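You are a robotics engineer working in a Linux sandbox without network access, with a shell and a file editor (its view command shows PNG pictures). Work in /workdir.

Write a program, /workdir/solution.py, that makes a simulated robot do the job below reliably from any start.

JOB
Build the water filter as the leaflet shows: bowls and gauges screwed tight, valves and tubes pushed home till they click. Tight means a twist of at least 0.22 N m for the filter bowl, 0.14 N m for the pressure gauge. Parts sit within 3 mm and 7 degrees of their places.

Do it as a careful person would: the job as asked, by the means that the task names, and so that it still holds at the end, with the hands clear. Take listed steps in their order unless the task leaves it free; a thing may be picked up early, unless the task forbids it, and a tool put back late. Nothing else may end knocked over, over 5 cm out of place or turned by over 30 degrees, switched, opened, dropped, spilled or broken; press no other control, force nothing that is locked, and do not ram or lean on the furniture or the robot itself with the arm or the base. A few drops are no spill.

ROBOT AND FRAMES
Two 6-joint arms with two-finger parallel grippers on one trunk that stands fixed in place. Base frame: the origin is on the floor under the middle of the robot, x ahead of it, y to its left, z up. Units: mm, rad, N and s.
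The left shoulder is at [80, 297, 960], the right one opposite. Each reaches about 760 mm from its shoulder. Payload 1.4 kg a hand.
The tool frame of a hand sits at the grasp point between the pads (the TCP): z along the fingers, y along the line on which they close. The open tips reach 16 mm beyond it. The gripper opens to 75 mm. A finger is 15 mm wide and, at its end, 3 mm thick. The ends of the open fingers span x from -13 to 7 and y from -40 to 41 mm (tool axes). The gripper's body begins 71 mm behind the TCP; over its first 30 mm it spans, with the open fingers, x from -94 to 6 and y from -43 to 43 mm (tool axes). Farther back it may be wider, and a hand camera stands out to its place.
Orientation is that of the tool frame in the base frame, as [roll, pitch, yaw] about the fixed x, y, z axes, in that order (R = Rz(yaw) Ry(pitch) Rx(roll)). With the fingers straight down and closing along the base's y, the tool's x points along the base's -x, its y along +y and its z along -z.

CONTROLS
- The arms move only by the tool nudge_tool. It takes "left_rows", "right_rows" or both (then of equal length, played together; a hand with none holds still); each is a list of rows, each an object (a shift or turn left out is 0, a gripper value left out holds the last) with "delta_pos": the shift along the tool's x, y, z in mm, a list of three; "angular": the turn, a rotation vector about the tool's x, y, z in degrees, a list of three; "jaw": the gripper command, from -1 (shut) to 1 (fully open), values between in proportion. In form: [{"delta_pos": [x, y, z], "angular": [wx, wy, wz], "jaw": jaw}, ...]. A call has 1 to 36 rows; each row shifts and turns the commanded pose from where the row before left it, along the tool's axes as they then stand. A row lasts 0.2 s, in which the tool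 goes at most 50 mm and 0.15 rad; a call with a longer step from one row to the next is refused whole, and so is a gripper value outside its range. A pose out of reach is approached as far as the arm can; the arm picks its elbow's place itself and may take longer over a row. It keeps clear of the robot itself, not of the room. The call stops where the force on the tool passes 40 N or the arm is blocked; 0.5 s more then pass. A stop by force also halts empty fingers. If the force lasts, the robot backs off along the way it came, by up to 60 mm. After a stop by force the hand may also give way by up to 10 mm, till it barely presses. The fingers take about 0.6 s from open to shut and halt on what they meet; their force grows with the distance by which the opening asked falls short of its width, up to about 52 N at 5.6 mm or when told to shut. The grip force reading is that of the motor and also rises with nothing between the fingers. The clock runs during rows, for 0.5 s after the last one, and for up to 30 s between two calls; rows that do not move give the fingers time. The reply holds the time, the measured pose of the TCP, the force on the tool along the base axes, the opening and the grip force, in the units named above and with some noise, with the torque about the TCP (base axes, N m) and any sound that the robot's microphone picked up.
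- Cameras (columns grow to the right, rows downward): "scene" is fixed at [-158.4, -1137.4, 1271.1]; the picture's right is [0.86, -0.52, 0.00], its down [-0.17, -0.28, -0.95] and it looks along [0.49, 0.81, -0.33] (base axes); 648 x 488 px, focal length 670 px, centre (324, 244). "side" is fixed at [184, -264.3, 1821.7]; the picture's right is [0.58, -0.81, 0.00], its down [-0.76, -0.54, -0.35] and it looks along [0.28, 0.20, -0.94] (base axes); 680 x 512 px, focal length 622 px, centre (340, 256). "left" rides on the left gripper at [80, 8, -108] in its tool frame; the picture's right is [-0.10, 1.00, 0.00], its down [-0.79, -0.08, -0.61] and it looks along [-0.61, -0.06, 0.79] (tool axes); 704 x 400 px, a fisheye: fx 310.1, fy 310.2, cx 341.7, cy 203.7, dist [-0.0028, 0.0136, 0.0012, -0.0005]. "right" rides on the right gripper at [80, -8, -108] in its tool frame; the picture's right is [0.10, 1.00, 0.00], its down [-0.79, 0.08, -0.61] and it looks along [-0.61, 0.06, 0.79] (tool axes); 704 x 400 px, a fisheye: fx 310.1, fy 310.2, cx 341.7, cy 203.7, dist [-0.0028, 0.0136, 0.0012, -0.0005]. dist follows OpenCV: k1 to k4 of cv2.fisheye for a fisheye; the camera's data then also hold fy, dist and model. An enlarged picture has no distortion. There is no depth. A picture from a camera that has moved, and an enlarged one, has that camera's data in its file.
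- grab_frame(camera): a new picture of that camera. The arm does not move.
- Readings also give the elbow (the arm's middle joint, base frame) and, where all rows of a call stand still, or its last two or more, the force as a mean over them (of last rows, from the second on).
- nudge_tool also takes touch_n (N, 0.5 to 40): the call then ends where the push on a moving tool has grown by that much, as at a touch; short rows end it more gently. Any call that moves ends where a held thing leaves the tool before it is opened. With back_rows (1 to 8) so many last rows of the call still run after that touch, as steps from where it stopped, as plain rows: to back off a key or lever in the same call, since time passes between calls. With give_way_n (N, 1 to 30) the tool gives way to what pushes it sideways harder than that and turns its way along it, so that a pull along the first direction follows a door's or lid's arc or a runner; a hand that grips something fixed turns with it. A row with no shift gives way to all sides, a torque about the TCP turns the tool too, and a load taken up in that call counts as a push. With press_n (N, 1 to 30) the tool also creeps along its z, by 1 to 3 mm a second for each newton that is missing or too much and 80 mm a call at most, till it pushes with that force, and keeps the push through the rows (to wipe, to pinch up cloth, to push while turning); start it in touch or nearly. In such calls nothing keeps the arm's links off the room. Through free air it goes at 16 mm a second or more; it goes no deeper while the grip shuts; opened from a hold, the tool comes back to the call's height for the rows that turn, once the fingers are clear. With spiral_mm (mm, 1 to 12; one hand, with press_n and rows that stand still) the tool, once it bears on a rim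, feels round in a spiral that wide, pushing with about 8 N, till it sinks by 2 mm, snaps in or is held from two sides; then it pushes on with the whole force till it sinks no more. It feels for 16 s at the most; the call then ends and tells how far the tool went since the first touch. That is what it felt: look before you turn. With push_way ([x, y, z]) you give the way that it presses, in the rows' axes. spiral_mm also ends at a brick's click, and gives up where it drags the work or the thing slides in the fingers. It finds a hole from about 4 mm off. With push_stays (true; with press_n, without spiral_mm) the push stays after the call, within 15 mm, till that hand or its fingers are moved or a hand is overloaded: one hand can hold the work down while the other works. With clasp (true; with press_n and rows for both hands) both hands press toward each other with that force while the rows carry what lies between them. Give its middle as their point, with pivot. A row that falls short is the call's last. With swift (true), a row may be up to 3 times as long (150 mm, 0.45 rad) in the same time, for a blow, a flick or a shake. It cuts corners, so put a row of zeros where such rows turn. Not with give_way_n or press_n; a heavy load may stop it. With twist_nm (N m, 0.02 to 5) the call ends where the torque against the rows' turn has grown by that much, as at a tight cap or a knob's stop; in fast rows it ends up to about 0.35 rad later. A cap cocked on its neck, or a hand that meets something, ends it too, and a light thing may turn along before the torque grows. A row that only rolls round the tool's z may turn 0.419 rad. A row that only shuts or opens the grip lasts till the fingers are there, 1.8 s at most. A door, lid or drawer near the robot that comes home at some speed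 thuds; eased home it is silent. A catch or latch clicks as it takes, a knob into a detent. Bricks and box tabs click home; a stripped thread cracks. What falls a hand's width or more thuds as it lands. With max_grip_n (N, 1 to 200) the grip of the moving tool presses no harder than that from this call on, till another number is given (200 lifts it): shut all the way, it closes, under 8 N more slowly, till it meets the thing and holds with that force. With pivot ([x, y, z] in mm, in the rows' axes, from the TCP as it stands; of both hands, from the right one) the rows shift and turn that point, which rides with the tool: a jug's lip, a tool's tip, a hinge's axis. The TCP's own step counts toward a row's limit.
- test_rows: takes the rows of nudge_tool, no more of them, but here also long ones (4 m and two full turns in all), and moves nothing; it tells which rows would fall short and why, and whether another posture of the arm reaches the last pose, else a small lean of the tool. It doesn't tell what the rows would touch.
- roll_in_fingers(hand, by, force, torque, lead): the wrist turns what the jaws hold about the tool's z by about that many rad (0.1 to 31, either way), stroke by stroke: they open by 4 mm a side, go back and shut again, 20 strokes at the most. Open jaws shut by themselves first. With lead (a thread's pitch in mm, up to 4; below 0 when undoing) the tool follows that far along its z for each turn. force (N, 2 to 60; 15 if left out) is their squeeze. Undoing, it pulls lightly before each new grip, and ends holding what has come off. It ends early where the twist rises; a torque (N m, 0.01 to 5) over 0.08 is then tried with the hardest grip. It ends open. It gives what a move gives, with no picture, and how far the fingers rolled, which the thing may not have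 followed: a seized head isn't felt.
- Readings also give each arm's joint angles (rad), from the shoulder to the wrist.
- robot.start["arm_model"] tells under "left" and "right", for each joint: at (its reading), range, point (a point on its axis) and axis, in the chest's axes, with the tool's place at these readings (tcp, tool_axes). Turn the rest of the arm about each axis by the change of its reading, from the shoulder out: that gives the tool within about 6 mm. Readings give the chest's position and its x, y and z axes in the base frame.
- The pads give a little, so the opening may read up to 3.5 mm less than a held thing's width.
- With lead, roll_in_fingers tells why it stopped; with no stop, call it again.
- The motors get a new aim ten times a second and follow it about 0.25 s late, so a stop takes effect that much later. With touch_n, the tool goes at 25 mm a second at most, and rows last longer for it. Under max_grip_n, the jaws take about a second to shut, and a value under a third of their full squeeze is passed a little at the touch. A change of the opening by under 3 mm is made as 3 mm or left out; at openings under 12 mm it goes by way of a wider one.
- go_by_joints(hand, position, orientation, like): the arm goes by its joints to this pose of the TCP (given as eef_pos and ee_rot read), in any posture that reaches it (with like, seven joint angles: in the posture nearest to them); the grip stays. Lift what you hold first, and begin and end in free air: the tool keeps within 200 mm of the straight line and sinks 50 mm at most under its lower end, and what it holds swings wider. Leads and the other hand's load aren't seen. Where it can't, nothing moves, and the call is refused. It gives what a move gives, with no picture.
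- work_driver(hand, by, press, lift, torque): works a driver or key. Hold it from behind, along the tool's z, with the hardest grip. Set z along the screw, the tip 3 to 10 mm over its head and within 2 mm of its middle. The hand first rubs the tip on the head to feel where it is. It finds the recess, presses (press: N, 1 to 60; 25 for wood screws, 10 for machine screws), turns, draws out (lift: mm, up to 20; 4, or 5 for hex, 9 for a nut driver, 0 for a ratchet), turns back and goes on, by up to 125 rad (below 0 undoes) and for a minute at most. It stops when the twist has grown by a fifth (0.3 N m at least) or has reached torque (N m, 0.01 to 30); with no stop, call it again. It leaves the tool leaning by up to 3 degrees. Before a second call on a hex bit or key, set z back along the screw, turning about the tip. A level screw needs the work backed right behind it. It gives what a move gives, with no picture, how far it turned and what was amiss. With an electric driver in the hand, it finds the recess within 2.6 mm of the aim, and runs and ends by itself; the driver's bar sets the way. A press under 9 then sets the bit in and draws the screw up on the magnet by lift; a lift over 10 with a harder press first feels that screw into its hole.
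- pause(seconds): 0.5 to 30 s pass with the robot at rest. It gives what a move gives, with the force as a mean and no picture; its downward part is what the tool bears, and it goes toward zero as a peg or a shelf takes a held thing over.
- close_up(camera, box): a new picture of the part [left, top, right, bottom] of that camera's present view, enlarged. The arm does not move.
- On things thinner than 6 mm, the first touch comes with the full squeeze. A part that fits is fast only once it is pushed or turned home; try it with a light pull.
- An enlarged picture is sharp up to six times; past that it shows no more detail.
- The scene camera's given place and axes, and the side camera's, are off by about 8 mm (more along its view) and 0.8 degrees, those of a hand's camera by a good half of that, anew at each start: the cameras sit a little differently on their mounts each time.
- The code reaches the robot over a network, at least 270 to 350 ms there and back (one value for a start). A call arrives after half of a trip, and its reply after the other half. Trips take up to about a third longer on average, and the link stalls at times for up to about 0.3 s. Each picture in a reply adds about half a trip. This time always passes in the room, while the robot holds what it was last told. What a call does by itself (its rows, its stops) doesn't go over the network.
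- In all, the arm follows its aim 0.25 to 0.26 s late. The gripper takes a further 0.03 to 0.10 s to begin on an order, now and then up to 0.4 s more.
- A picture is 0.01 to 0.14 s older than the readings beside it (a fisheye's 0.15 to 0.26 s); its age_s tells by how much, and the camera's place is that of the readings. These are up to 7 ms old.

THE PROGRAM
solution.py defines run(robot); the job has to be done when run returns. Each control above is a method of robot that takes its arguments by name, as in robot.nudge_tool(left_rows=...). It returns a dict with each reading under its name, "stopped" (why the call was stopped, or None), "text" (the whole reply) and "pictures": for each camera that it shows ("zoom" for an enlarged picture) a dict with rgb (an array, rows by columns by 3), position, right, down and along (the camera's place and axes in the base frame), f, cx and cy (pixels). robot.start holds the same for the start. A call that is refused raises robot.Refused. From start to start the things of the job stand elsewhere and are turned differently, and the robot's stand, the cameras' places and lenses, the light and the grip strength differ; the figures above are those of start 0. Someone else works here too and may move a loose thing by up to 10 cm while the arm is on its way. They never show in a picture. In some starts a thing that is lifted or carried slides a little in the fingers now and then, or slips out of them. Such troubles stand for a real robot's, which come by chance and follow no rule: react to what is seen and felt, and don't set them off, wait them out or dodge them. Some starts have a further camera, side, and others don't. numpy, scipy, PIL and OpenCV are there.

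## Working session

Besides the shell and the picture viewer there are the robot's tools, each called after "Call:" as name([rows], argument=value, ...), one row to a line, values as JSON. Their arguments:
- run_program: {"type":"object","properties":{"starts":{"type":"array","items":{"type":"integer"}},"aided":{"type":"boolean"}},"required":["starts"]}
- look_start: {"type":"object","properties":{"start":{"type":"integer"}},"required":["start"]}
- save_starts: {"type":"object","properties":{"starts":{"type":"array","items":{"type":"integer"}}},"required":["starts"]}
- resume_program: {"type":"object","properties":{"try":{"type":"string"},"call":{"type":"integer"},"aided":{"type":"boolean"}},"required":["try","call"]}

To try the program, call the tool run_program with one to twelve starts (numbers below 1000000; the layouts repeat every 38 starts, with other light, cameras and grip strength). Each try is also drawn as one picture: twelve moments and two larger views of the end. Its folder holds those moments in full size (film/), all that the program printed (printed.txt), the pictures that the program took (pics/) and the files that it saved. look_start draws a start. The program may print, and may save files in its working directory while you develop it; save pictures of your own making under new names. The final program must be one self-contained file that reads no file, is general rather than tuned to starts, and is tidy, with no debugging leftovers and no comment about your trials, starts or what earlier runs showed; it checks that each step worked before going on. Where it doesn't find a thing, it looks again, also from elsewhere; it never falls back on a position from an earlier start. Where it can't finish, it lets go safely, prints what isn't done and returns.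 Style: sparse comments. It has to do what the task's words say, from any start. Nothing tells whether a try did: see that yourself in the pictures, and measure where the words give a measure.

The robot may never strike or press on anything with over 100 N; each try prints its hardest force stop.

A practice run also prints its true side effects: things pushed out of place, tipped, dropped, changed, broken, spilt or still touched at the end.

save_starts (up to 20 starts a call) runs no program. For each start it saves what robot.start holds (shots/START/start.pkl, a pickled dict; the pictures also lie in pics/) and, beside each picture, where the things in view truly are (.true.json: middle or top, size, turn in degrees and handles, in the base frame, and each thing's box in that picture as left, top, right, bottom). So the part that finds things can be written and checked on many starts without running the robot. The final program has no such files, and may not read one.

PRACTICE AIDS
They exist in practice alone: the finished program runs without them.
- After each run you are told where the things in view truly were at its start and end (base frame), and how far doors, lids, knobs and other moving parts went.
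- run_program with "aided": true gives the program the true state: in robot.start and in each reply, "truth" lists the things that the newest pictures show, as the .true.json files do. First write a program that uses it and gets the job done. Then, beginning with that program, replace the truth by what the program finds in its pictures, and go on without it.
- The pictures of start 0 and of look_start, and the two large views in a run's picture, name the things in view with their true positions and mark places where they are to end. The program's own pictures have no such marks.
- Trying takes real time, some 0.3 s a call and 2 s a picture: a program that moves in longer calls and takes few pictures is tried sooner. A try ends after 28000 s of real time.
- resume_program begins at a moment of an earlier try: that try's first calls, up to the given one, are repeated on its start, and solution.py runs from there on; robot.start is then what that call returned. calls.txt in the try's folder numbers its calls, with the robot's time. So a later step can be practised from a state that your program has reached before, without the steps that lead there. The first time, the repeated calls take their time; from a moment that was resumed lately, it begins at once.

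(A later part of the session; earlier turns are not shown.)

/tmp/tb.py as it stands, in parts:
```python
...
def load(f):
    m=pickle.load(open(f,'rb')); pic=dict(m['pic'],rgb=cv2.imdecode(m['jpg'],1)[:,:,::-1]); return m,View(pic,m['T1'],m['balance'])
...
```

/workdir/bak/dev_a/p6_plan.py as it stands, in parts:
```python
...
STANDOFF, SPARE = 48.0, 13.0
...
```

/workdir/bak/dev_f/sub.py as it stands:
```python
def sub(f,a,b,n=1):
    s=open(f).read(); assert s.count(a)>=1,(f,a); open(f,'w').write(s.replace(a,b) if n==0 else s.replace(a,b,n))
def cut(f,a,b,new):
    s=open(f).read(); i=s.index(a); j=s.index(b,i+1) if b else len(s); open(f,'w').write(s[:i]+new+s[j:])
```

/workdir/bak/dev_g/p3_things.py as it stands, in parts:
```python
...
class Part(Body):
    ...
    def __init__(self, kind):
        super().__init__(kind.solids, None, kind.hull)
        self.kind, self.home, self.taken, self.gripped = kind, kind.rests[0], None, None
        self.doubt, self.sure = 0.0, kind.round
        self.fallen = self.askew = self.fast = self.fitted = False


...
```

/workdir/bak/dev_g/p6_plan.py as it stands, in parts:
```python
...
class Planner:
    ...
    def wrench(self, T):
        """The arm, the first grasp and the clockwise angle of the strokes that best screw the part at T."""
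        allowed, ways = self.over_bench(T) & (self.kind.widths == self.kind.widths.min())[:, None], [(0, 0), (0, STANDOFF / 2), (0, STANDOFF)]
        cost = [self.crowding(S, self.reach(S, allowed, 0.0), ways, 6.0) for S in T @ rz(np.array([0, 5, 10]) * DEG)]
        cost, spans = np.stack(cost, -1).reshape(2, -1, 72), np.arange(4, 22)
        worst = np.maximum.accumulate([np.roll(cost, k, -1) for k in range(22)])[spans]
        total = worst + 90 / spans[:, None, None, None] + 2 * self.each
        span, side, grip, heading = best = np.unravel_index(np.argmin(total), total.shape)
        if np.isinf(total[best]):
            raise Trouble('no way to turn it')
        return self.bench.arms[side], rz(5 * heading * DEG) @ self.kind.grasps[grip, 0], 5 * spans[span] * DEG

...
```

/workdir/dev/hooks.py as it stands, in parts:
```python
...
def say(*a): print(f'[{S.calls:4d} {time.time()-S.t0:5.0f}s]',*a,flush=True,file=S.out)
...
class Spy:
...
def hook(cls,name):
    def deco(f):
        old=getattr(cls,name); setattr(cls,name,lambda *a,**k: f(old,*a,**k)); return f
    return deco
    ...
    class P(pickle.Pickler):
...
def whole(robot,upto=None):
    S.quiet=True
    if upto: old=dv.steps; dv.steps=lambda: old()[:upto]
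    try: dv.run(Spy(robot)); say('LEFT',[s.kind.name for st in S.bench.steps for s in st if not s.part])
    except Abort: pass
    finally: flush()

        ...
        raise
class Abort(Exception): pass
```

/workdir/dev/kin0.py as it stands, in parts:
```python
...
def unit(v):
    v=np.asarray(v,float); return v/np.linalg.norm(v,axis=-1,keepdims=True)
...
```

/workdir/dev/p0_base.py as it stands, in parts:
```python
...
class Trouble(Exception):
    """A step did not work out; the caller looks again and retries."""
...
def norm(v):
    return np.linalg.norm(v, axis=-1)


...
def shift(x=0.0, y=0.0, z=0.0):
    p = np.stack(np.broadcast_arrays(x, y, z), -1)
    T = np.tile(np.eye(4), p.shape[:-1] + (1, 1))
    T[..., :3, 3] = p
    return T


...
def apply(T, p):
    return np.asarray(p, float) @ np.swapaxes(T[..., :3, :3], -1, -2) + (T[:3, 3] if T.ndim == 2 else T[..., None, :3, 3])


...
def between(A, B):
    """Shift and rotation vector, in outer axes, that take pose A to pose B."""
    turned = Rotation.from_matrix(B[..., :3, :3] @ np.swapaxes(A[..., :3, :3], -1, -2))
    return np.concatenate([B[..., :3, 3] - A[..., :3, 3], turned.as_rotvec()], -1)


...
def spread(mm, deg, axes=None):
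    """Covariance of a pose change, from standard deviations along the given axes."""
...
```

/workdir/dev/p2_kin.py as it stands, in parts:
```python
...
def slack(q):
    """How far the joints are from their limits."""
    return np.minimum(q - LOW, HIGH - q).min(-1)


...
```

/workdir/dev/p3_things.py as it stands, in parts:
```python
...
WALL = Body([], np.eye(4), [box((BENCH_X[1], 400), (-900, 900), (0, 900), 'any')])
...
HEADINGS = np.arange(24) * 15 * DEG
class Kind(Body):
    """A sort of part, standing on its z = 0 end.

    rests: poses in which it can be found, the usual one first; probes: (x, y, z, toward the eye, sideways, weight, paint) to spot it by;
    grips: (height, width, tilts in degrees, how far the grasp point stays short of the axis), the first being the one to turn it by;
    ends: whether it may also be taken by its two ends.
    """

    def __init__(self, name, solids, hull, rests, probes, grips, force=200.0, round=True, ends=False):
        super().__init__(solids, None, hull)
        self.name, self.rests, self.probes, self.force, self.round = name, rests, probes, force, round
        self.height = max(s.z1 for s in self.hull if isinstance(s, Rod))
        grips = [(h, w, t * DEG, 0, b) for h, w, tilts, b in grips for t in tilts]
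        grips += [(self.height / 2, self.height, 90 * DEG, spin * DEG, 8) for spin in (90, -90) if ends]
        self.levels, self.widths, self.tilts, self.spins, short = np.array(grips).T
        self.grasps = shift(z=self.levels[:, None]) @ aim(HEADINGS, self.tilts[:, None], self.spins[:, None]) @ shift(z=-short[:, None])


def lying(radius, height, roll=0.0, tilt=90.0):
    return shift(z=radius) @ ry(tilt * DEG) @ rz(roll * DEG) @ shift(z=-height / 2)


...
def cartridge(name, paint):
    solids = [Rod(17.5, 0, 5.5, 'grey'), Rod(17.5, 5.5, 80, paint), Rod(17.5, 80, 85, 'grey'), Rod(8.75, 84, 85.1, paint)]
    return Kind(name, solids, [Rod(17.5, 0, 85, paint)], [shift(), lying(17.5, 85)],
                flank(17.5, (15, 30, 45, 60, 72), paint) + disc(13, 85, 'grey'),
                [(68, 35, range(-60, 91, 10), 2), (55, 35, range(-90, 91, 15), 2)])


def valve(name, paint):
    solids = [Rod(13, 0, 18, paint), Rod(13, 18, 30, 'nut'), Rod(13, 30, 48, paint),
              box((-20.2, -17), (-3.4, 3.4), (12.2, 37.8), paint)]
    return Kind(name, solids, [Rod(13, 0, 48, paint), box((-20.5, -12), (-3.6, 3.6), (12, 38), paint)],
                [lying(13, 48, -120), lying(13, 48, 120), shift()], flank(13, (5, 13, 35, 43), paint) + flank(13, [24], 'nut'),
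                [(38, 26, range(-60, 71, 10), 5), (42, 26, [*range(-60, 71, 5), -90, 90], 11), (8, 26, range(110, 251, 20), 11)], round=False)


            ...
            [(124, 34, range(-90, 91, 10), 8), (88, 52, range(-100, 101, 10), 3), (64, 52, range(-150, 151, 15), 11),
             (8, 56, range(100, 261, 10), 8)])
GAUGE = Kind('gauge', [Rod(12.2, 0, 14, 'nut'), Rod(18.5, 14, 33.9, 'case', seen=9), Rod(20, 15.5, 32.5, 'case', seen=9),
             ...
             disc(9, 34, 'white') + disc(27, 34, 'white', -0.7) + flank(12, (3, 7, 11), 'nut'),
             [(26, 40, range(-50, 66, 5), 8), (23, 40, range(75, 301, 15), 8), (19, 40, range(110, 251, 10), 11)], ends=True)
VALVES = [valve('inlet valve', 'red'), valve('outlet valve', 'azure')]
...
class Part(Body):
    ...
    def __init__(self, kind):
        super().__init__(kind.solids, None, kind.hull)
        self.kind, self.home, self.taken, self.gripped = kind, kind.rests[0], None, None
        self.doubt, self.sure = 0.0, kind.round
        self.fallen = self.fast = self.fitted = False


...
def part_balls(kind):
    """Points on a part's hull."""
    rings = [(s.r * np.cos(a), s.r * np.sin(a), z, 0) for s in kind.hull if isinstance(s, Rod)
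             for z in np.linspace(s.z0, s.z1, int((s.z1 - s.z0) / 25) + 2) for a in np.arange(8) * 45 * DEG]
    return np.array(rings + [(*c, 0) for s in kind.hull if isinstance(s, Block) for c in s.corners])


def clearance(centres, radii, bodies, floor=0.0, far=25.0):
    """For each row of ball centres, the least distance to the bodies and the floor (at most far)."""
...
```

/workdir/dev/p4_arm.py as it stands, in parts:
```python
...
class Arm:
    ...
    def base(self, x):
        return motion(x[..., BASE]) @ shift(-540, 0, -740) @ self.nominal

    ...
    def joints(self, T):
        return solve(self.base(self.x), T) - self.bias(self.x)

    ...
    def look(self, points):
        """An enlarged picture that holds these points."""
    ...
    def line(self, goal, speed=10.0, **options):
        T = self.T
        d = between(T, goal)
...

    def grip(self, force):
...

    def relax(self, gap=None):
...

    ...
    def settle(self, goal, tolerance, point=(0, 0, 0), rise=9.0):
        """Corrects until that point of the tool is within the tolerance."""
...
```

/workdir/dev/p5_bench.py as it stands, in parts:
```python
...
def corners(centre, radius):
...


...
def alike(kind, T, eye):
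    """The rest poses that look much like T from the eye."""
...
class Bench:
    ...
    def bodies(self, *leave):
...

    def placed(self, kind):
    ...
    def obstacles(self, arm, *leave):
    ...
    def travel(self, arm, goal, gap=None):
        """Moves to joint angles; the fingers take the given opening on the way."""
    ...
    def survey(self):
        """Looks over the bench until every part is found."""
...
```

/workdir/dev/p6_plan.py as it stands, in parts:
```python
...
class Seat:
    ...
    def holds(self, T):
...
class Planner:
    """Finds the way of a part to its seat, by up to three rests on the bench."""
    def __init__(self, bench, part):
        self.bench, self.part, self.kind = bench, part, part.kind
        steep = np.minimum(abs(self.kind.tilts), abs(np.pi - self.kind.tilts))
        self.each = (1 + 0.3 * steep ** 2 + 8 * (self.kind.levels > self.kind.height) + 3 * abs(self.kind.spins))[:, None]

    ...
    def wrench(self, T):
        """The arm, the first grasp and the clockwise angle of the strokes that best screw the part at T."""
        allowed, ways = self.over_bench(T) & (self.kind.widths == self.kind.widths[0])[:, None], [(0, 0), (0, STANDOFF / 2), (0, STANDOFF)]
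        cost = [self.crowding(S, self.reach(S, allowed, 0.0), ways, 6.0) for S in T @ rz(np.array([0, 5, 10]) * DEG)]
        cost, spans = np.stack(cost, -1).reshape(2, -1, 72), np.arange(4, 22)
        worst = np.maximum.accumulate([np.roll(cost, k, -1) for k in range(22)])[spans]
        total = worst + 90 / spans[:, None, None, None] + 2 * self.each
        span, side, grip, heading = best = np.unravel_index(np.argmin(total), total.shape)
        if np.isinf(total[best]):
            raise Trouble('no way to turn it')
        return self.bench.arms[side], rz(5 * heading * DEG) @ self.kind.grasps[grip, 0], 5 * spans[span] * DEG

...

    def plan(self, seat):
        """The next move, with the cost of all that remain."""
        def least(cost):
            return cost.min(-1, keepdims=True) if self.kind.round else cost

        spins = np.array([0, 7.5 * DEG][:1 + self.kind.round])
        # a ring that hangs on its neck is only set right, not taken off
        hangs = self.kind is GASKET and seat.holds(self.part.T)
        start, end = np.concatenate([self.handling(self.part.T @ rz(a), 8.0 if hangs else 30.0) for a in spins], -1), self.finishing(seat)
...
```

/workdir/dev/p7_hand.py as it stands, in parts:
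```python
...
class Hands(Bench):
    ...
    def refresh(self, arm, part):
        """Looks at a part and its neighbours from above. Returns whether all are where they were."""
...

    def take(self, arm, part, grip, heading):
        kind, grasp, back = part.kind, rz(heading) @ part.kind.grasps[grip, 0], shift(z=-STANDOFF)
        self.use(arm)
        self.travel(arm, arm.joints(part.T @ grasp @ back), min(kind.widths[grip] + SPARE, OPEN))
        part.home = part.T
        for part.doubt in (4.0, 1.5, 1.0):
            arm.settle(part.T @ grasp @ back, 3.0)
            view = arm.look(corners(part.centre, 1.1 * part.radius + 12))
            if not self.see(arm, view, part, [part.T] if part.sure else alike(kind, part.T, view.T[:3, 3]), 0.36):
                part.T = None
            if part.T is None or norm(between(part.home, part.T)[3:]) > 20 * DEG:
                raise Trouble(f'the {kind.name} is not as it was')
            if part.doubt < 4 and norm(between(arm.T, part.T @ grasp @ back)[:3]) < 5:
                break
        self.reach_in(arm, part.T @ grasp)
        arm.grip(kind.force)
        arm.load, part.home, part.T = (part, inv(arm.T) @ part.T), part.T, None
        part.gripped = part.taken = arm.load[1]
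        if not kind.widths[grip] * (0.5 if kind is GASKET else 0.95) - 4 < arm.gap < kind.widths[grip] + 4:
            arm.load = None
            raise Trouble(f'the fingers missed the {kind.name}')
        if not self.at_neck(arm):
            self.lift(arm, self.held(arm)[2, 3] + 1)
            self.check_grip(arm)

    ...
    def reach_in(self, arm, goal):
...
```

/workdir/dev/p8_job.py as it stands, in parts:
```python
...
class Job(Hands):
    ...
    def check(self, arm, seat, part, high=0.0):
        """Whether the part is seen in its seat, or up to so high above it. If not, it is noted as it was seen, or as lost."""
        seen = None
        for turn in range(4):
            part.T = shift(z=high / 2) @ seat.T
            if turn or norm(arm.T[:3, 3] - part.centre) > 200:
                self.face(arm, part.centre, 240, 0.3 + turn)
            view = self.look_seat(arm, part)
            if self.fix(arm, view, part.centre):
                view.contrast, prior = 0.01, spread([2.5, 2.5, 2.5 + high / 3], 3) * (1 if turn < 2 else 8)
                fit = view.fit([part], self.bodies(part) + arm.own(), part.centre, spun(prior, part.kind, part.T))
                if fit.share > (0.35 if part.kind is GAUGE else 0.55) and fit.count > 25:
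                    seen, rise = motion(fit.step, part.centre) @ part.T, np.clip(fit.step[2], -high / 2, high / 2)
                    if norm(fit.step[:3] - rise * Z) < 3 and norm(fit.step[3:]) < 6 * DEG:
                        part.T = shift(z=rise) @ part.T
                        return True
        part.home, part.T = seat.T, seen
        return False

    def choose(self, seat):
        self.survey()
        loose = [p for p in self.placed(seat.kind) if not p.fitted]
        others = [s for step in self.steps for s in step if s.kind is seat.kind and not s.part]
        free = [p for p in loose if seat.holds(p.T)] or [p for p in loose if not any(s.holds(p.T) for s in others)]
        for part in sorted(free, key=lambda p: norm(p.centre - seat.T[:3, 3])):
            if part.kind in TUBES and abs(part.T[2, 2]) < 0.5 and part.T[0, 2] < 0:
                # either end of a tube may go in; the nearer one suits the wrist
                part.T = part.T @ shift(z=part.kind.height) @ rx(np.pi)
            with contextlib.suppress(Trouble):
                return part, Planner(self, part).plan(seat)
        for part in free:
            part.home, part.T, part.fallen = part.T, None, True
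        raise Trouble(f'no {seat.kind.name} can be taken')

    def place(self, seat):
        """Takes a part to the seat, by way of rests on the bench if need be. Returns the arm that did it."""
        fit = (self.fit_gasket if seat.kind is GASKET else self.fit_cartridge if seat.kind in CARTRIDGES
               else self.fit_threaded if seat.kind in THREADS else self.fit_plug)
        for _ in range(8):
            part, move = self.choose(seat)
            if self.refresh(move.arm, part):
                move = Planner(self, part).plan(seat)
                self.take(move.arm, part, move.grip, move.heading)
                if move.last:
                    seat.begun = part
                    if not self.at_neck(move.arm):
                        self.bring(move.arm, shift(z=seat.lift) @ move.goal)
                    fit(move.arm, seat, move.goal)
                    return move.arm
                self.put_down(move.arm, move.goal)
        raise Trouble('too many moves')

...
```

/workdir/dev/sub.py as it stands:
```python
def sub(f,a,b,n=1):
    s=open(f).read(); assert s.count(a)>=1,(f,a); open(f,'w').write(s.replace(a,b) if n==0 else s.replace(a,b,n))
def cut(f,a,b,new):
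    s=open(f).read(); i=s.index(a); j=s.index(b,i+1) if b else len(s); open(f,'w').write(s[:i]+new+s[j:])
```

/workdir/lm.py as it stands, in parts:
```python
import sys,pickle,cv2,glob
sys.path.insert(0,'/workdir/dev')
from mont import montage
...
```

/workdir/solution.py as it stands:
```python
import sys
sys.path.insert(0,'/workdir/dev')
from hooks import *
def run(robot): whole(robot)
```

```bash
cd /workdir/dev
cat > /tmp/e.py <<'F'
import sys; sys.path.insert(0,'/workdir/dev')
from sub import *
f='p3_things.py'
cut(f,'    rests: poses in which','def lying(','''    rests: poses in which it can be found, the usual one first; probes: (x, y, z, toward the eye, sideways, weight, paint) to spot it by;
    grips: (height, width, tilts in degrees, how far the grasp point stays short of the axis), the first being the one to turn it by;
    ends: how far short it may be taken by its two ends. Shallow grips serve to fetch a part from far out.
    """

    def __init__(self, name, solids, hull, rests, probes, grips, ends=(), force=200.0, round=True):
        super().__init__(solids, None, hull)
        self.name, self.rests, self.probes, self.force, self.round = name, rests, probes, force, round
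        self.height = max(s.z1 for s in self.hull if isinstance(s, Rod))
        grips = [(h, w, t * DEG, 0, b) for h, w, tilts, b in grips for t in tilts]
        grips += [(self.height / 2, self.height, 90 * DEG, spin * DEG, b) for spin in (90, -90) for b in ends]
        self.levels, self.widths, self.tilts, self.spins, self.short = np.array(grips).T
        self.grasps = shift(z=self.levels[:, None]) @ aim(HEADINGS, self.tilts[:, None], self.spins[:, None]) @ shift(z=-self.short[:, None])


''')
sub(f,"ends=True)","ends=[8])")
sub(f,"(8, 26, range(110, 251, 20), 11)], round=False)","(8, 26, range(110, 251, 20), 11),\n                 (41, 26, range(35, 56, 5), 15.5), (7, 26, range(-145, -124, 5), 15.5)], ends=[10, 18], round=False)")
sub(f,"(55, 35, range(-90, 91, 15), 2)])","(55, 35, range(-90, 91, 15), 2), (72, 35, (65, 70, 75), 12)])")
sub(f,"(8, 56, range(100, 261, 10), 8)])","(8, 56, range(100, 261, 10), 8), (119, 34, [*range(-90, -39, 10), *range(40, 91, 10)], 13)])")
sub(f,"(19, 40, range(110, 251, 10), 11)]","(19, 40, range(110, 251, 10), 11), (28, 40, (54, 58), 14)]")
F
python3 /tmp/e.py
cat > /tmp/c.sh <<'F'
export OMP_NUM_THREADS=1; cd /workdir/dev; echo valve; python3 cov.py "inlet valve" 0 615 0 "(550,580,610,640,655,670,685,700)" "(5,)" 15; python3 cov.py "inlet valve" 1 615 0 "(610,640,655,670,685,700)" "(5,)" 15; echo bowl;  python3 cov.py "bowl" 0 615 0 "(670,700,715,730)" "(5,)" 15; echo gauge; python3 cov.py "gauge" 0 615 0 "(670,685,700,715)" "(5,)" 360; echo cart; python3 cov.py "sediment" 0 615 0 "(700,715,730,745)" "(5,)" 360
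F
bash /tmp/c.sh
```

```text
valve
yaw           0  1  3  4  6  7  9 10 12 13 15 16 18 19 21 22 24 25 27 28 30 31 33 34
r 550 az   5  0  0  0  0  0  0  0  0  0  0  0  0  0  0  0  0  0  0  0  0  0  0  0  0
r 580 az   5  0  0  0  0  0  0  0  0  0  0  0  0  0  0  0  0  0  0  0  0  0  0  0  0
r 610 az   5  0  0  0  4  0  0  0  0  0  0  0  0  0  0  0  0  0  0  0  0  0  7  0  0
r 640 az   5  1  2  X  X  X  1  0  1  X  X  0  0  0  0  0  X  X  1  0  1  X  X  X  2
r 655 az   5  X  X  X  X  X  X  3  X  X  X  1  0  0  0  2  X  X  X  3  X  X  X  X  X
r 670 az   5  X  X  X  X  X  X  X  X  X  X  X  1  0  1  X  X  X  X  X  X  X  X  X  X
r 685 az   5  X  X  X  X  X  X  X  X  X  X  X  X  2  X  X  X  X  X  X  X  X  X  X  X
r 700 az   5  X  X  X  X  X  X  X  X  X  X  X  X  X  X  X  X  X  X  X  X  X  X  X  X
yaw           0  1  3  4  6  7  9 10 12 13 15 16 18 19 21 22 24 25 27 28 30 31 33 34
r 610 az   5  0  0  0  4  0  0  0  0  0  0  0  0  0  0  0  0  0  0  0  0  0  7  0  0
r 640 az   5  1  2  X  X  X  1  0  1  X  X  0  0  0  0  0  X  X  1  0  1  X  X  X  2
r 655 az   5  X  X  X  X  X  X  3  X  X  X  1  0  0  0  2  X  X  X  3  X  X  X  X  X
r 670 az   5  X  X  X  X  X  X  X  X  X  X  X  1  0  1  X  X  X  X  X  X  X  X  X  X
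r 685 az   5  X  X  X  X  X  X  X  X  X  X  X  X  2  X  X  X  X  X  X  X  X  X  X  X
r 700 az   5  X  X  X  X  X  X  X  X  X  X  X  X  X  X  X  X  X  X  X  X  X  X  X  X
bowl
yaw           0  1  3  4  6  7  9 10 12 13 15 16 18 19 21 22 24 25 27 28 30 31 33 34
r 670 az   5  0  0  0  0  2  X  2  0  0  0  0  0  0  0  0  0  0  0  0  2  3  1  0  0
r 700 az   5  0  0  0  1  X  X  X  0  0  0  0  0  0  0  0  0  0  0  1  X  X  3  1  0
r 715 az   5  1  1  1  3  X  X  X  0  1  0  0  0  1  0  0  0  0  0  2  X  X  X  1  1
r 730 az   5  X  2  3  X  X  X  X  3  1  1  0  0  7  0  0  0  1  1  X  X  X  X  3  2
gauge
yaw           0
r 670 az   5  0
r 685 az   5  2
r 700 az   5  9
r 715 az   5  X
cart
yaw           0
r 700 az   5  0
r 715 az   5  1
r 730 az   5  8
r 745 az   5  X
```

```bash
cd /workdir/dev; cp ../bak/dev_g/p3_things.py p3_things.py; cp ../bak/dev_g/p8_job.py p8_job.py
cat > /tmp/e.py <<'F'
import sys; sys.path.insert(0,'/workdir/dev')
from sub import *
sub('p3_things.py','self.fallen = self.askew = self.fast','self.fallen = self.fast')
f='p6_plan.py'
sub(f," + 3 * abs(self.kind.spins))",")")
sub(f,"self.kind.widths == self.kind.widths[0]","self.kind.widths == self.kind.widths.min()")
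sub(f,'''    def plan(self, seat):''','''    def pinching(self, arm, T, gap):
        """The least margin (about mm) of each tool pose: in reach, clear of all, and meeting the part from opposite sides."""
        across = np.arange(-gap / 2, gap / 2, 1.5)
        pads = np.array([(x, y, z) for y in across for x in (-3, 4) for z in (13, 9, 3, -5)])
        points = apply(T, pads)
        depth, rows = self.part.gap(points), np.arange(len(T))
        normals = []
        for side in (1, -1):
            touch = points[rows, np.argmax(np.where(depth < 0, side * pads[:, 1] - depth, -99 - depth), 1)] + side * T[:, :3, 1]
            normals.append(unit(self.part.gap(touch[:, None] + 0.5 * np.eye(3)) - self.part.gap(touch[:, None] - 0.5 * np.eye(3))))
        square = np.sum((normals[0] - normals[1]) * T[:, :3, 1], 1) / 2
        margins = [-depth.min(1), 20 * (square - 0.8), 4 - 8 * norm(normals[0] + normals[1])]
        for back in (0, 15, STANDOFF):
            q = arm.joints(T @ shift(z=-back))
            balls = arm.balls(q, gap)
            margins += [25 * slack(q), clearance(*balls, self.bench.bodies(self.part) + [WALL, arm.stand], -1), clearance(*balls, [self.part], -99) - 2]
        return np.min(margins, 0)

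    def pinch(self):
        """For a part that no planned grip can take: a hand, a grasp and an opening that will do to draw it along the bench."""
        centre, rng, found = self.part.centre, self.bench.rng, []
        arm = min(self.bench.arms, key=lambda a: norm(centre - a.base(a.x)[:3, 3]))
        out = centre - arm.base(arm.x)[:3, 3]
        for gap in np.minimum(self.kind.widths.min() + np.array([SPARE, 24, 42]), OPEN):
            best = np.array([[np.arctan2(out[1], out[0]), 0.7, 0, *centre]])
            for scale in np.outer(0.75 ** np.arange(11), [0.5, 0.3, 0.8, self.part.radius / 2, self.part.radius / 2, 8]):
                tries = np.vstack([best, best[rng.integers(len(best), size=700)] + scale * rng.standard_normal((700, 6))])
                T = shift(*tries[:, 3:].T) @ aim(*tries[:, :3].T) @ shift(z=-10)
                margin = self.pinching(arm, T, gap)
                best = tries[np.argsort(-margin)[:20]]
            found.append((margin.max(), inv(self.part.T) @ T[margin.argmax()], gap))
        margin, grasp, gap = max(found, key=lambda f: f[0])
        self.margin=margin
        if margin < 0.3:
            raise Trouble(f'no way to take the {self.kind.name}')
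        return arm, grasp, gap

    def plan(self, seat):''')
f='cov.py'
sub(f,"    try: c=","""    if full==2:
        try: P.pinch()
        except Trouble: pass
        return '%4.1f'%P.margin
    try: c=""")
F
python3 /tmp/e.py; export OMP_NUM_THREADS=1; time python3 cov.py "inlet valve" 0 615 2 "(640,670,685,700,715)" "(5,)" 30
```

```text
yaw           0  3  6  9 12 15 18 21 24 27 30 33
r 640 az   5  4.0  4.0  4.0  4.0  4.0  4.0  4.0  4.0  4.0  4.0  4.0  4.0
r 670 az   5  4.0  4.0  4.0  4.0  3.9  4.0  4.0  4.0  4.0  4.0  3.9  4.0
r 685 az   5  4.0  4.0  3.6  4.0  3.3  4.0  4.0  4.0  3.6  4.0  2.9  4.0
r 700 az   5  3.8  3.3  1.0  1.1  1.1  3.2  3.7  3.4  1.6  1.6  2.0  3.8
r 715 az   5  2.6  2.1  0.4  0.5  0.5  2.6  2.5  2.1  1.0  0.6  1.3  2.6
real	4m5.541s
user	6m55.018s
sys	0m33.272s
```

```bash
cd /workdir/dev
cat > /tmp/e.py <<'F'
import sys; sys.path.insert(0,'/workdir/dev')
from sub import *
f='p6_plan.py'
cut(f,'    def pinch(self):','    def plan(self, seat):','''    def pinch(self, arm):
        """For a part that no planned grip can take: a grasp and an opening that will do to draw it along the bench, or None."""
        centre, rng, found = self.part.centre, self.bench.rng, []
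        out = centre - arm.base(arm.x)[:3, 3]
        for gap in np.minimum(self.kind.widths.min() + np.array([SPARE, 24, 42]), OPEN):
            best = np.array([[np.arctan2(out[1], out[0]), 0.7, 0, *centre]])
            for scale in np.outer(0.75 ** np.arange(11), [0.5, 0.3, 0.8, self.part.radius / 2, self.part.radius / 2, 8]):
                tries = np.vstack([best, best[rng.integers(len(best), size=700)] + scale * rng.standard_normal((700, 6))])
                T = shift(*tries[:, 3:].T) @ aim(*tries[:, :3].T) @ shift(z=-10)
                margin = self.pinching(arm, T, gap)
                best = tries[np.argsort(-margin)[:20]]
            found.append((margin.max(), inv(self.part.T) @ T[margin.argmax()], gap))
        margin, grasp, gap = max(found, key=lambda f: f[0] - 0.02 * f[2])
        self.margin=margin
        return (grasp, gap) if margin > 0.3 else None

    def drag(self, arm):
        """Two shifts: one draws the pinched part to a roomier place in easier reach, the other also sets it down there."""
        part, ends = self.part, self.bench.rng.uniform(-130, 130, (400, 1, 3)) * [1, 1, 0]
        low = apply(part.T, part_balls(self.kind)[:, :3])[:, 2].min()
        ways = shift(*np.moveaxis(np.hstack([ends * np.linspace(0.1, 1, 8)[:, None] + 4 * Z, ends + (2 - low) * Z]), -1, 0))
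        q, at = arm.joints(ways @ arm.T), part.centre + ends[:, 0]
        room = clearance(*arm.balls(q, None, (part, inv(arm.T) @ part.T)), self.bench.obstacles(arm, part), -99)
        cost = abs(norm((at - arm.base(arm.x)[:3, 3])[:, :2]) - 420) / 10 - room.mean(1) / 2 - room[:, -1] / 2
        edge = np.minimum(at[:, 0] - BENCH_X[0], BENCH_Y[1] - abs(at[:, 1])) - part.radius
        cost[(slack(q).min(1) < 0) | (room.min(1) < -1) | (edge < 20)] = np.inf
        if np.isinf(cost.min()):
            raise Trouble(f'no way to draw the {self.kind.name} in')
        return ways[cost.argmin(), -2:]

''')
sub(f,"""        normals = []
        for side in (1, -1):
            touch = points[rows, np.argmax(np.where(depth < 0, side * pads[:, 1] - depth, -99 - depth), 1)] + side * T[:, :3, 1]
            normals.append(unit(self.part.gap(touch[:, None] + 0.5 * np.eye(3)) - self.part.gap(touch[:, None] - 0.5 * np.eye(3))))
        square = np.sum((normals[0] - normals[1]) * T[:, :3, 1], 1) / 2
        margins = [-depth.min(1), 20 * (square - 0.8), 4 - 8 * norm(normals[0] + normals[1])]
""","""        touch = np.array([points[rows, np.argmax(np.where(depth < 0, s * pads[:, 1], -99) - depth, 1)] + s * T[:, :3, 1] for s in (1, -1)])
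        a, b = unit(self.part.gap(touch[:, :, None] + np.eye(3)) - self.part.gap(touch[:, :, None] - np.eye(3)))
        square = np.minimum(np.sum(unit(touch[0] - touch[1]) * (a - b), 1), np.sum(T[:, :3, 1] * (a - b), 1)) / 2
        margins = [-depth.min(1), 20 * (square - 0.8), 4 - 8 * norm(a + b)]
""")
sub(f,"""        across = np.arange(-gap / 2, gap / 2, 1.5)
        pads = np.array([(x, y, z) for y in across for""","""        pads = np.array([(x, y, z) for y in np.arange(-gap / 2, gap / 2, 1.5) for""")
f='p7_hand.py'
cut(f,'    def take(self','        arm.grip(kind.force)','''    def come_to(self, arm, part, grasp, gap):
        """Looks at the part from just before a grasp, and brings the open fingers round it."""
        back = shift(z=-STANDOFF)
        self.use(arm)
        self.travel(arm, arm.joints(part.T @ grasp @ back), gap)
        part.home = part.T
        for part.doubt in (4.0, 1.5, 1.0):
            arm.settle(part.T @ grasp @ back, 3.0)
            view = arm.look(corners(part.centre, 1.1 * part.radius + 12))
            if not self.see(arm, view, part, [part.T] if part.sure else alike(part.kind, part.T, view.T[:3, 3]), 0.36):
                part.T = None
            if part.T is None or norm(between(part.home, part.T)[3:]) > 20 * DEG:
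                raise Trouble(f'the {part.kind.name} is not as it was')
            if part.doubt < 4 and norm(between(arm.T, part.T @ grasp @ back)[:3]) < 5:
                break
        self.reach_in(arm, part.T @ grasp)

    def draw_in(self, part):
        """Draws a part that lies too far out, or too close to something, to a better place. It is then to be looked for anew."""
        for arm in sorted(self.arms, key=lambda a: norm(part.centre - a.base(a.x)[:3, 3])):
            hold = Planner(self, part).pinch(arm)
            if hold:
                self.come_to(arm, part, *hold)
                along, down = Planner(self, part).drag(arm)
                arm.grip(min(part.kind.force, 25.0))
                start = arm.T
                if not (arm.line(shift(z=3) @ start, 2.0) or arm.line(along @ start, 6.0)):
                    arm.line(down @ start, 4.0, free=False)
                part.T = arm.T @ inv(start) @ part.T
                arm.relax()
                arm.relax(hold[1])
                arm.line(arm.T @ shift(z=-STANDOFF))
                break
        part.home, part.T, part.fallen = part.T, None, part.fallen or not hold

    def take(self, arm, part, grip, heading):
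        kind = part.kind
        self.come_to(arm, part, rz(heading) @ kind.grasps[grip, 0], min(kind.widths[grip] + SPARE, OPEN))
''')
f='p8_job.py'
cut(f,'    def choose(self','    def place(','''    def choose(self, seat):
        """A part for the seat and its next move; where none can be taken as it lies, one is drawn in and there is no move yet."""
        self.survey()
        loose = [p for p in self.placed(seat.kind) if not p.fitted]
        others = [s for step in self.steps for s in step if s.kind is seat.kind and not s.part]
        free = [p for p in loose if seat.holds(p.T)] or [p for p in loose if not any(s.holds(p.T) for s in others)]
        for part in sorted(free, key=lambda p: norm(p.centre - seat.T[:3, 3])):
            if part.kind in TUBES and abs(part.T[2, 2]) < 0.5 and part.T[0, 2] < 0:
                # either end of a tube may go in; the nearer one suits the wrist
                part.T = part.T @ shift(z=part.kind.height) @ rx(np.pi)
            with contextlib.suppress(Trouble):
                return part, Planner(self, part).plan(seat)
        if not free or seat.holds(free[0].T):
            raise Trouble(f'no {seat.kind.name} can be taken')
        part = free[self.rng.integers(len(free))]
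        if self.refresh(self.arms[int(part.centre[1] < 0)], part):
            self.draw_in(part)
        return part, None

''')
sub(f,"if self.refresh(move.arm, part):","if move and self.refresh(move.arm, part):")
sub('cov.py',"""        try: P.pinch()
        except Trouble: pass
        return '%4.1f'%P.margin""","""        arm=b.arms[s<0]; h=P.pinch(arm)
        if h and len(sys.argv)>8:
            T=p.T@h[0]; return 'yaw %d m %.1f gap %d tilt %.0f incl %.0f az %.0f el %.2f z %.1f in part %s y %s\\n'%(yaw,P.margin,h[1],np.arccos(-T[2,2])/DEG,np.arcsin(T[2,1])/DEG,np.arctan2(T[1,2],T[0,2])/DEG,arm.joints(T)[2],T[2,3],h[0][:3,3].round(),h[0][:3,1].round(2))
        return '%4.1f'%P.margin""")
sub('hooks.py',"class Abort(","""@hook(Planner,'pinch')
def _(old,p,arm):
    t=time.time(); h=old(p,arm)
    if h:
        T=p.part.T@h[0]; say('pinch',p.kind.name,arm.name,'gap %d tilt %.0f incl %.0f el %.2f in part %s y %s %.0fs'%(h[1],np.arccos(-T[2,2])/DEG,np.arcsin(T[2,1])/DEG,arm.joints(T)[2],h[0][:3,3].round(),h[0][:3,1].round(2),time.time()-t))
    else: say('no pinch',p.kind.name,arm.name)
    return h
@hook(Planner,'drag')
def _(old,p,arm):
    r=old(p,arm); say('drag',r[:,:3,3].round().tolist()); return r
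class Abort(""")
F
python3 /tmp/e.py; export OMP_NUM_THREADS=1; time python3 cov.py "inlet valve" 0 615 2 "(620,690)" "(5,)" 45 v
```

```text
yaw           0  4  9 13 18 22 27 31
r 620 az   5 yaw 0 m 4.0 gap 39 tilt 39 incl 6 az 14 el 0.95 z 25.6 in part [  8. -10.   0.] y [-0.81 -0.59 -0.02]
 yaw 45 m 4.0 gap 39 tilt 47 incl -10 az 44 el 0.98 z 24.9 in part [  5. -11.  -5.] y [-0.94 -0.34 -0.07]
 yaw 90 m 4.0 gap 68 tilt 45 incl -0 az 5 el 1.07 z 32.6 in part [  1. -22.  22.] y [0. 0. 1.]
 yaw 135 m 4.0 gap 39 tilt 51 incl 1 az -39 el 0.91 z 24.3 in part [  6. -10.  53.] y [0.87 0.49 0.  ]
 yaw 180 m 4.0 gap 39 tilt 49 incl -12 az -6 el 1.14 z 24.5 in part [ 8. -9. 30.] y [ 0.74  0.67 -0.01]
 yaw 225 m 4.0 gap 39 tilt 49 incl -15 az 35 el 1.03 z 24.3 in part [ 9. -8. 20.] y [ 0.7   0.71 -0.03]
 yaw 270 m 4.0 gap 68 tilt 37 incl 0 az 6 el 0.86 z 26.8 in part [22. -3. 26.] y [ 0.01 -0.   -1.  ]
 yaw 315 m 4.0 gap 39 tilt 45 incl 11 az -27 el 1.03 z 24.9 in part [ 8. -9. -1.] y [-0.75 -0.66 -0.02]

r 690 az   5 yaw 0 m 4.0 gap 39 tilt 52 incl 0 az 4 el 0.75 z 24.2 in part [  5. -10.  -4.] y [-0.86 -0.5   0.02]
 yaw 45 m 2.7 gap 39 tilt 54 incl -24 az 33 el 0.68 z 24.7 in part [  3. -12.  -5.] y [-0.99 -0.11 -0.02]
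 yaw 90 m 3.8 gap 68 tilt 56 incl 7 az 8 el 0.72 z 30.8 in part [ -4. -23.  23.] y [ 0.1  -0.09  0.99]
 yaw 135 m 3.1 gap 50 tilt 54 incl 13 az -17 el 0.69 z 23.5 in part [ -2. -13.  50.] y [0.93 0.28 0.22]
 yaw 180 m 4.0 gap 39 tilt 51 incl -8 az 1 el 0.73 z 24.2 in part [ 7. -9. 54.] y [0.78 0.62 0.06]
 yaw 225 m 3.2 gap 39 tilt 52 incl -20 az 20 el 0.69 z 24.3 in part [11. -7. 50.] y [ 0.62  0.75 -0.22]
 yaw 270 m 3.8 gap 68 tilt 55 incl 3 az 9 el 0.71 z 30.6 in part [23. -7. 23.] y [ 0.06 -0.03 -1.  ]
 yaw 315 m 3.7 gap 39 tilt 55 incl 17 az -18 el 0.72 z 23.7 in part [10. -7. -4.] y [-0.67 -0.72 -0.16]

real	0m59.406s
user	1m42.887s
sys	0m10.319s
```

```bash
cd /workdir/dev; python3 - <<'F'
from sub import *
sub('p6_plan.py',"20 * (square - 0.8), 4 - 8 * norm(a + b)]","30 * (square - 0.8), 6 - 13 * norm(a + b)]")
F
cd /workdir; ls runs/063_start20/rec | tr '\n' ' ' | grep -o "12[5-8][0-9].pkl" | tr '\n' ' '; echo; ls runs/063_start14/rec | tr '\n' ' ' | grep -o "1\(1[89]\|20\)[0-9].pkl" | tr '\n' ' '; echo; grep -n "not in its seat" runs/063_start12/log.txt; python3 - <<'F'
import pickle,glob
for run,a,b in (('20',1258,1280),('14',1186,1208)):
    for f in sorted(glob.glob(f'/workdir/runs/063_start{run}/rec/*.pkl')):
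        n=int(f[-8:-4])
        if a<=n<=b: print(run,n,[(x[0],round(x[1],2),x[2]) for x in pickle.load(open(f,'rb'))['fits']])
F
```

```text
1251.pkl 1254.pkl 1264.pkl 1266.pkl 1268.pkl 1270.pkl 1273.pkl 1275.pkl 1277.pkl 1279.pkl 1281.pkl 1283.pkl 1285.pkl 1288.pkl 
1180.pkl 1183.pkl 1192.pkl 1194.pkl 1196.pkl 1198.pkl 1201.pkl 1203.pkl 1205.pkl 1207.pkl 1208.pkl 
559:[1258  2779s] TROUBLE Trouble the outlet valve is not in its seat
20 1264 [('manifold', np.float64(0.73), 73), ('outlet valve', np.float64(0.5), 132)]
20 1266 [('manifold', np.float64(0.71), 82), ('outlet valve', np.float64(0.4), 92)]
20 1268 [('manifold', np.float64(0.78), 78), ('outlet valve', np.float64(0.35), 106)]
20 1270 [('manifold', np.float64(0.9), 86), ('outlet valve', np.float64(0.54), 156)]
20 1273 [('manifold', np.float64(0.91), 89), ('outlet valve', np.float64(0.53), 154)]
20 1275 [('manifold', np.float64(0.72), 76), ('outlet valve', np.float64(0.44), 97)]
20 1277 [('manifold', np.float64(0.65), 75), ('outlet valve', np.float64(0.53), 57)]
20 1279 [('manifold', np.float64(0.84), 68), ('outlet valve', np.float64(0.51), 139)]
14 1192 [('manifold', np.float64(0.55), 58), ('inlet valve', np.float64(0.44), 114)]
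14 1194 [('manifold', np.float64(0.8), 82), ('inlet valve', np.float64(0.49), 135)]
14 1196 [('manifold', np.float64(0.73), 68), ('inlet valve', np.float64(0.55), 155)]
14 1198 [('manifold', np.float64(0.85), 93), ('inlet valve', np.float64(0.39), 104)]
14 1201 [('manifold', np.float64(0.83), 91), ('inlet valve', np.float64(0.47), 115)]
14 1203 [('manifold', np.float64(0.82), 68), ('inlet valve', np.float64(0.52), 145)]
14 1205 [('manifold', np.float64(0.91), 70), ('inlet valve', np.float64(0.45), 125)]
14 1207 [('manifold', np.float64(0.85), 100), ('inlet valve', np.float64(0.59), 142)]
14 1208 [('manifold', np.float64(0.85), 100), ('inlet valve', np.float64(0.57), 139)]
```

```bash
cd /workdir; python3 dev/show.py 063_start20 3 0.75 1264 1266 1270 063_start14:1192 063_start14:1194 063_start14:1198
```

```text
(no output)
```

View /tmp/m.png

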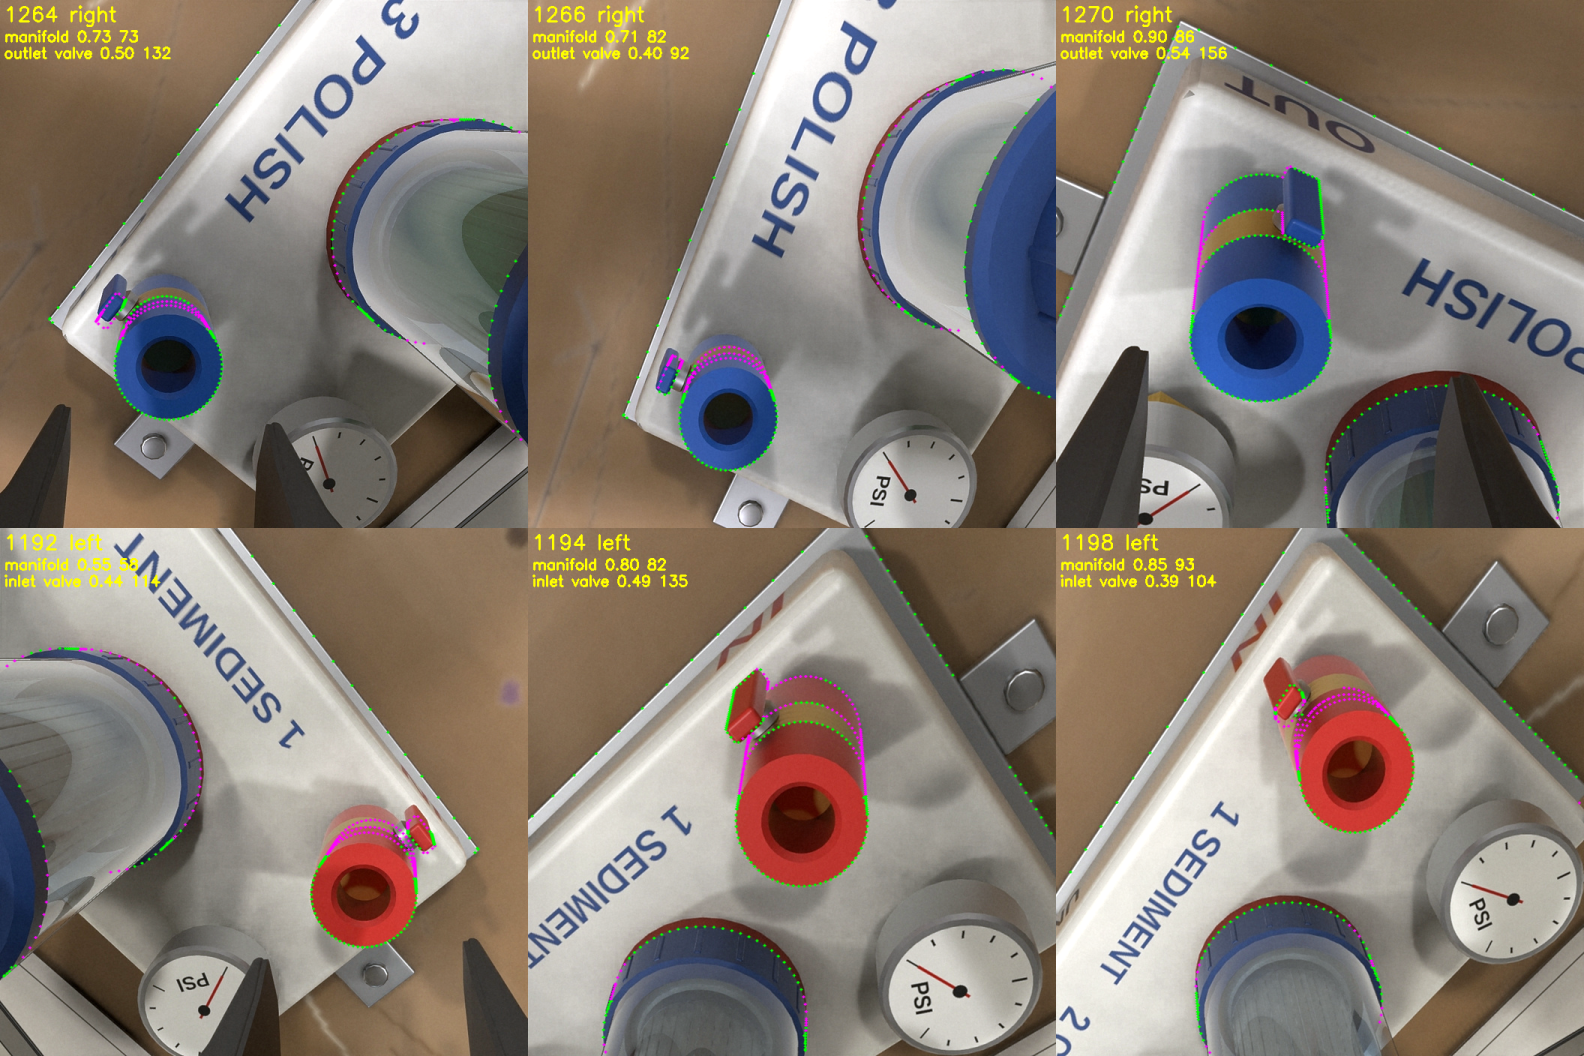

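```bash
cd /workdir/dev; python3 - <<'F'
from sub import *
f='p8_job.py'
sub(f,"view.contrast, prior = 0.01, spread([2.5, 2.5, 2.5 + high / 3], 3) * (1 if turn < 2 else 8)",
      "view.contrast, prior = 0.01, spread([2.5, 2.5, 2.5 + high / 3], 0.5 if part.fast else 3) * (1 if turn < 2 else 8)")
sub(f,"                if fit.share > (0.35 if part.kind is GAUGE else 0.55) and","                # a gauge's case and a valve's glossy flank hardly stand out against the deck\n                if fit.share > (0.35 if part.kind in [GAUGE, *VALVES] else 0.55) and")
sub('hooks.py',"""    if upto: old=dv.steps; dv.steps=lambda: old()[:upto]""","""    if upto: old=dv.steps; dv.steps=lambda: old()[:upto] if isinstance(upto,int) else [old()[k] for k in upto]""")
F
sed -i 's/whole(robot)/whole(robot,[4])/' ../solution.py; cat ../solution.py; cat dv.py | head -20
```

```text
import sys
sys.path.insert(0,'/workdir/dev')
from hooks import *
def run(robot): whole(robot,[4])
import glob, os, pickle, sys, time
_here=os.path.dirname(os.path.abspath(__file__))
for _f in sorted(glob.glob(_here+'/p[0-9]*.py')):
    exec(compile(open(_f).read(),_f,'exec'))
sys.path.insert(0,_here+'/..')
from mont import montage
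np.set_printoptions(suppress=True,precision=2,linewidth=170)
def camT(p):
    T=np.eye(4); T[:3,:3]=Rotation.from_matrix(np.array([p['right'],p['down'],p['along']]).T).as_matrix(); T[:3,3]=p['position']; return T
def draw(view,bodies,others=(),im=None,label=None):
    im=np.clip(view.rgb[:,:,::-1],0,255).astype(np.uint8).copy() if im is None else im
    P,s,a,b=view.edges(bodies,others)
    if len(P):
        off,like,n=view.offsets(P,s,a,b,3)
        for uv,o,l in zip(view.pixel(P),off,like):
            cv2.circle(im,tuple(int(x) for x in np.round(uv*16)),20,(0,255,0) if abs(o)<1.5 and l>0.35 else (255,0,255),-1,cv2.LINE_AA,4)
    if label is not None: cv2.putText(im,str(label),(5,25),0,0.8,(0,255,255),2)
    return im
```

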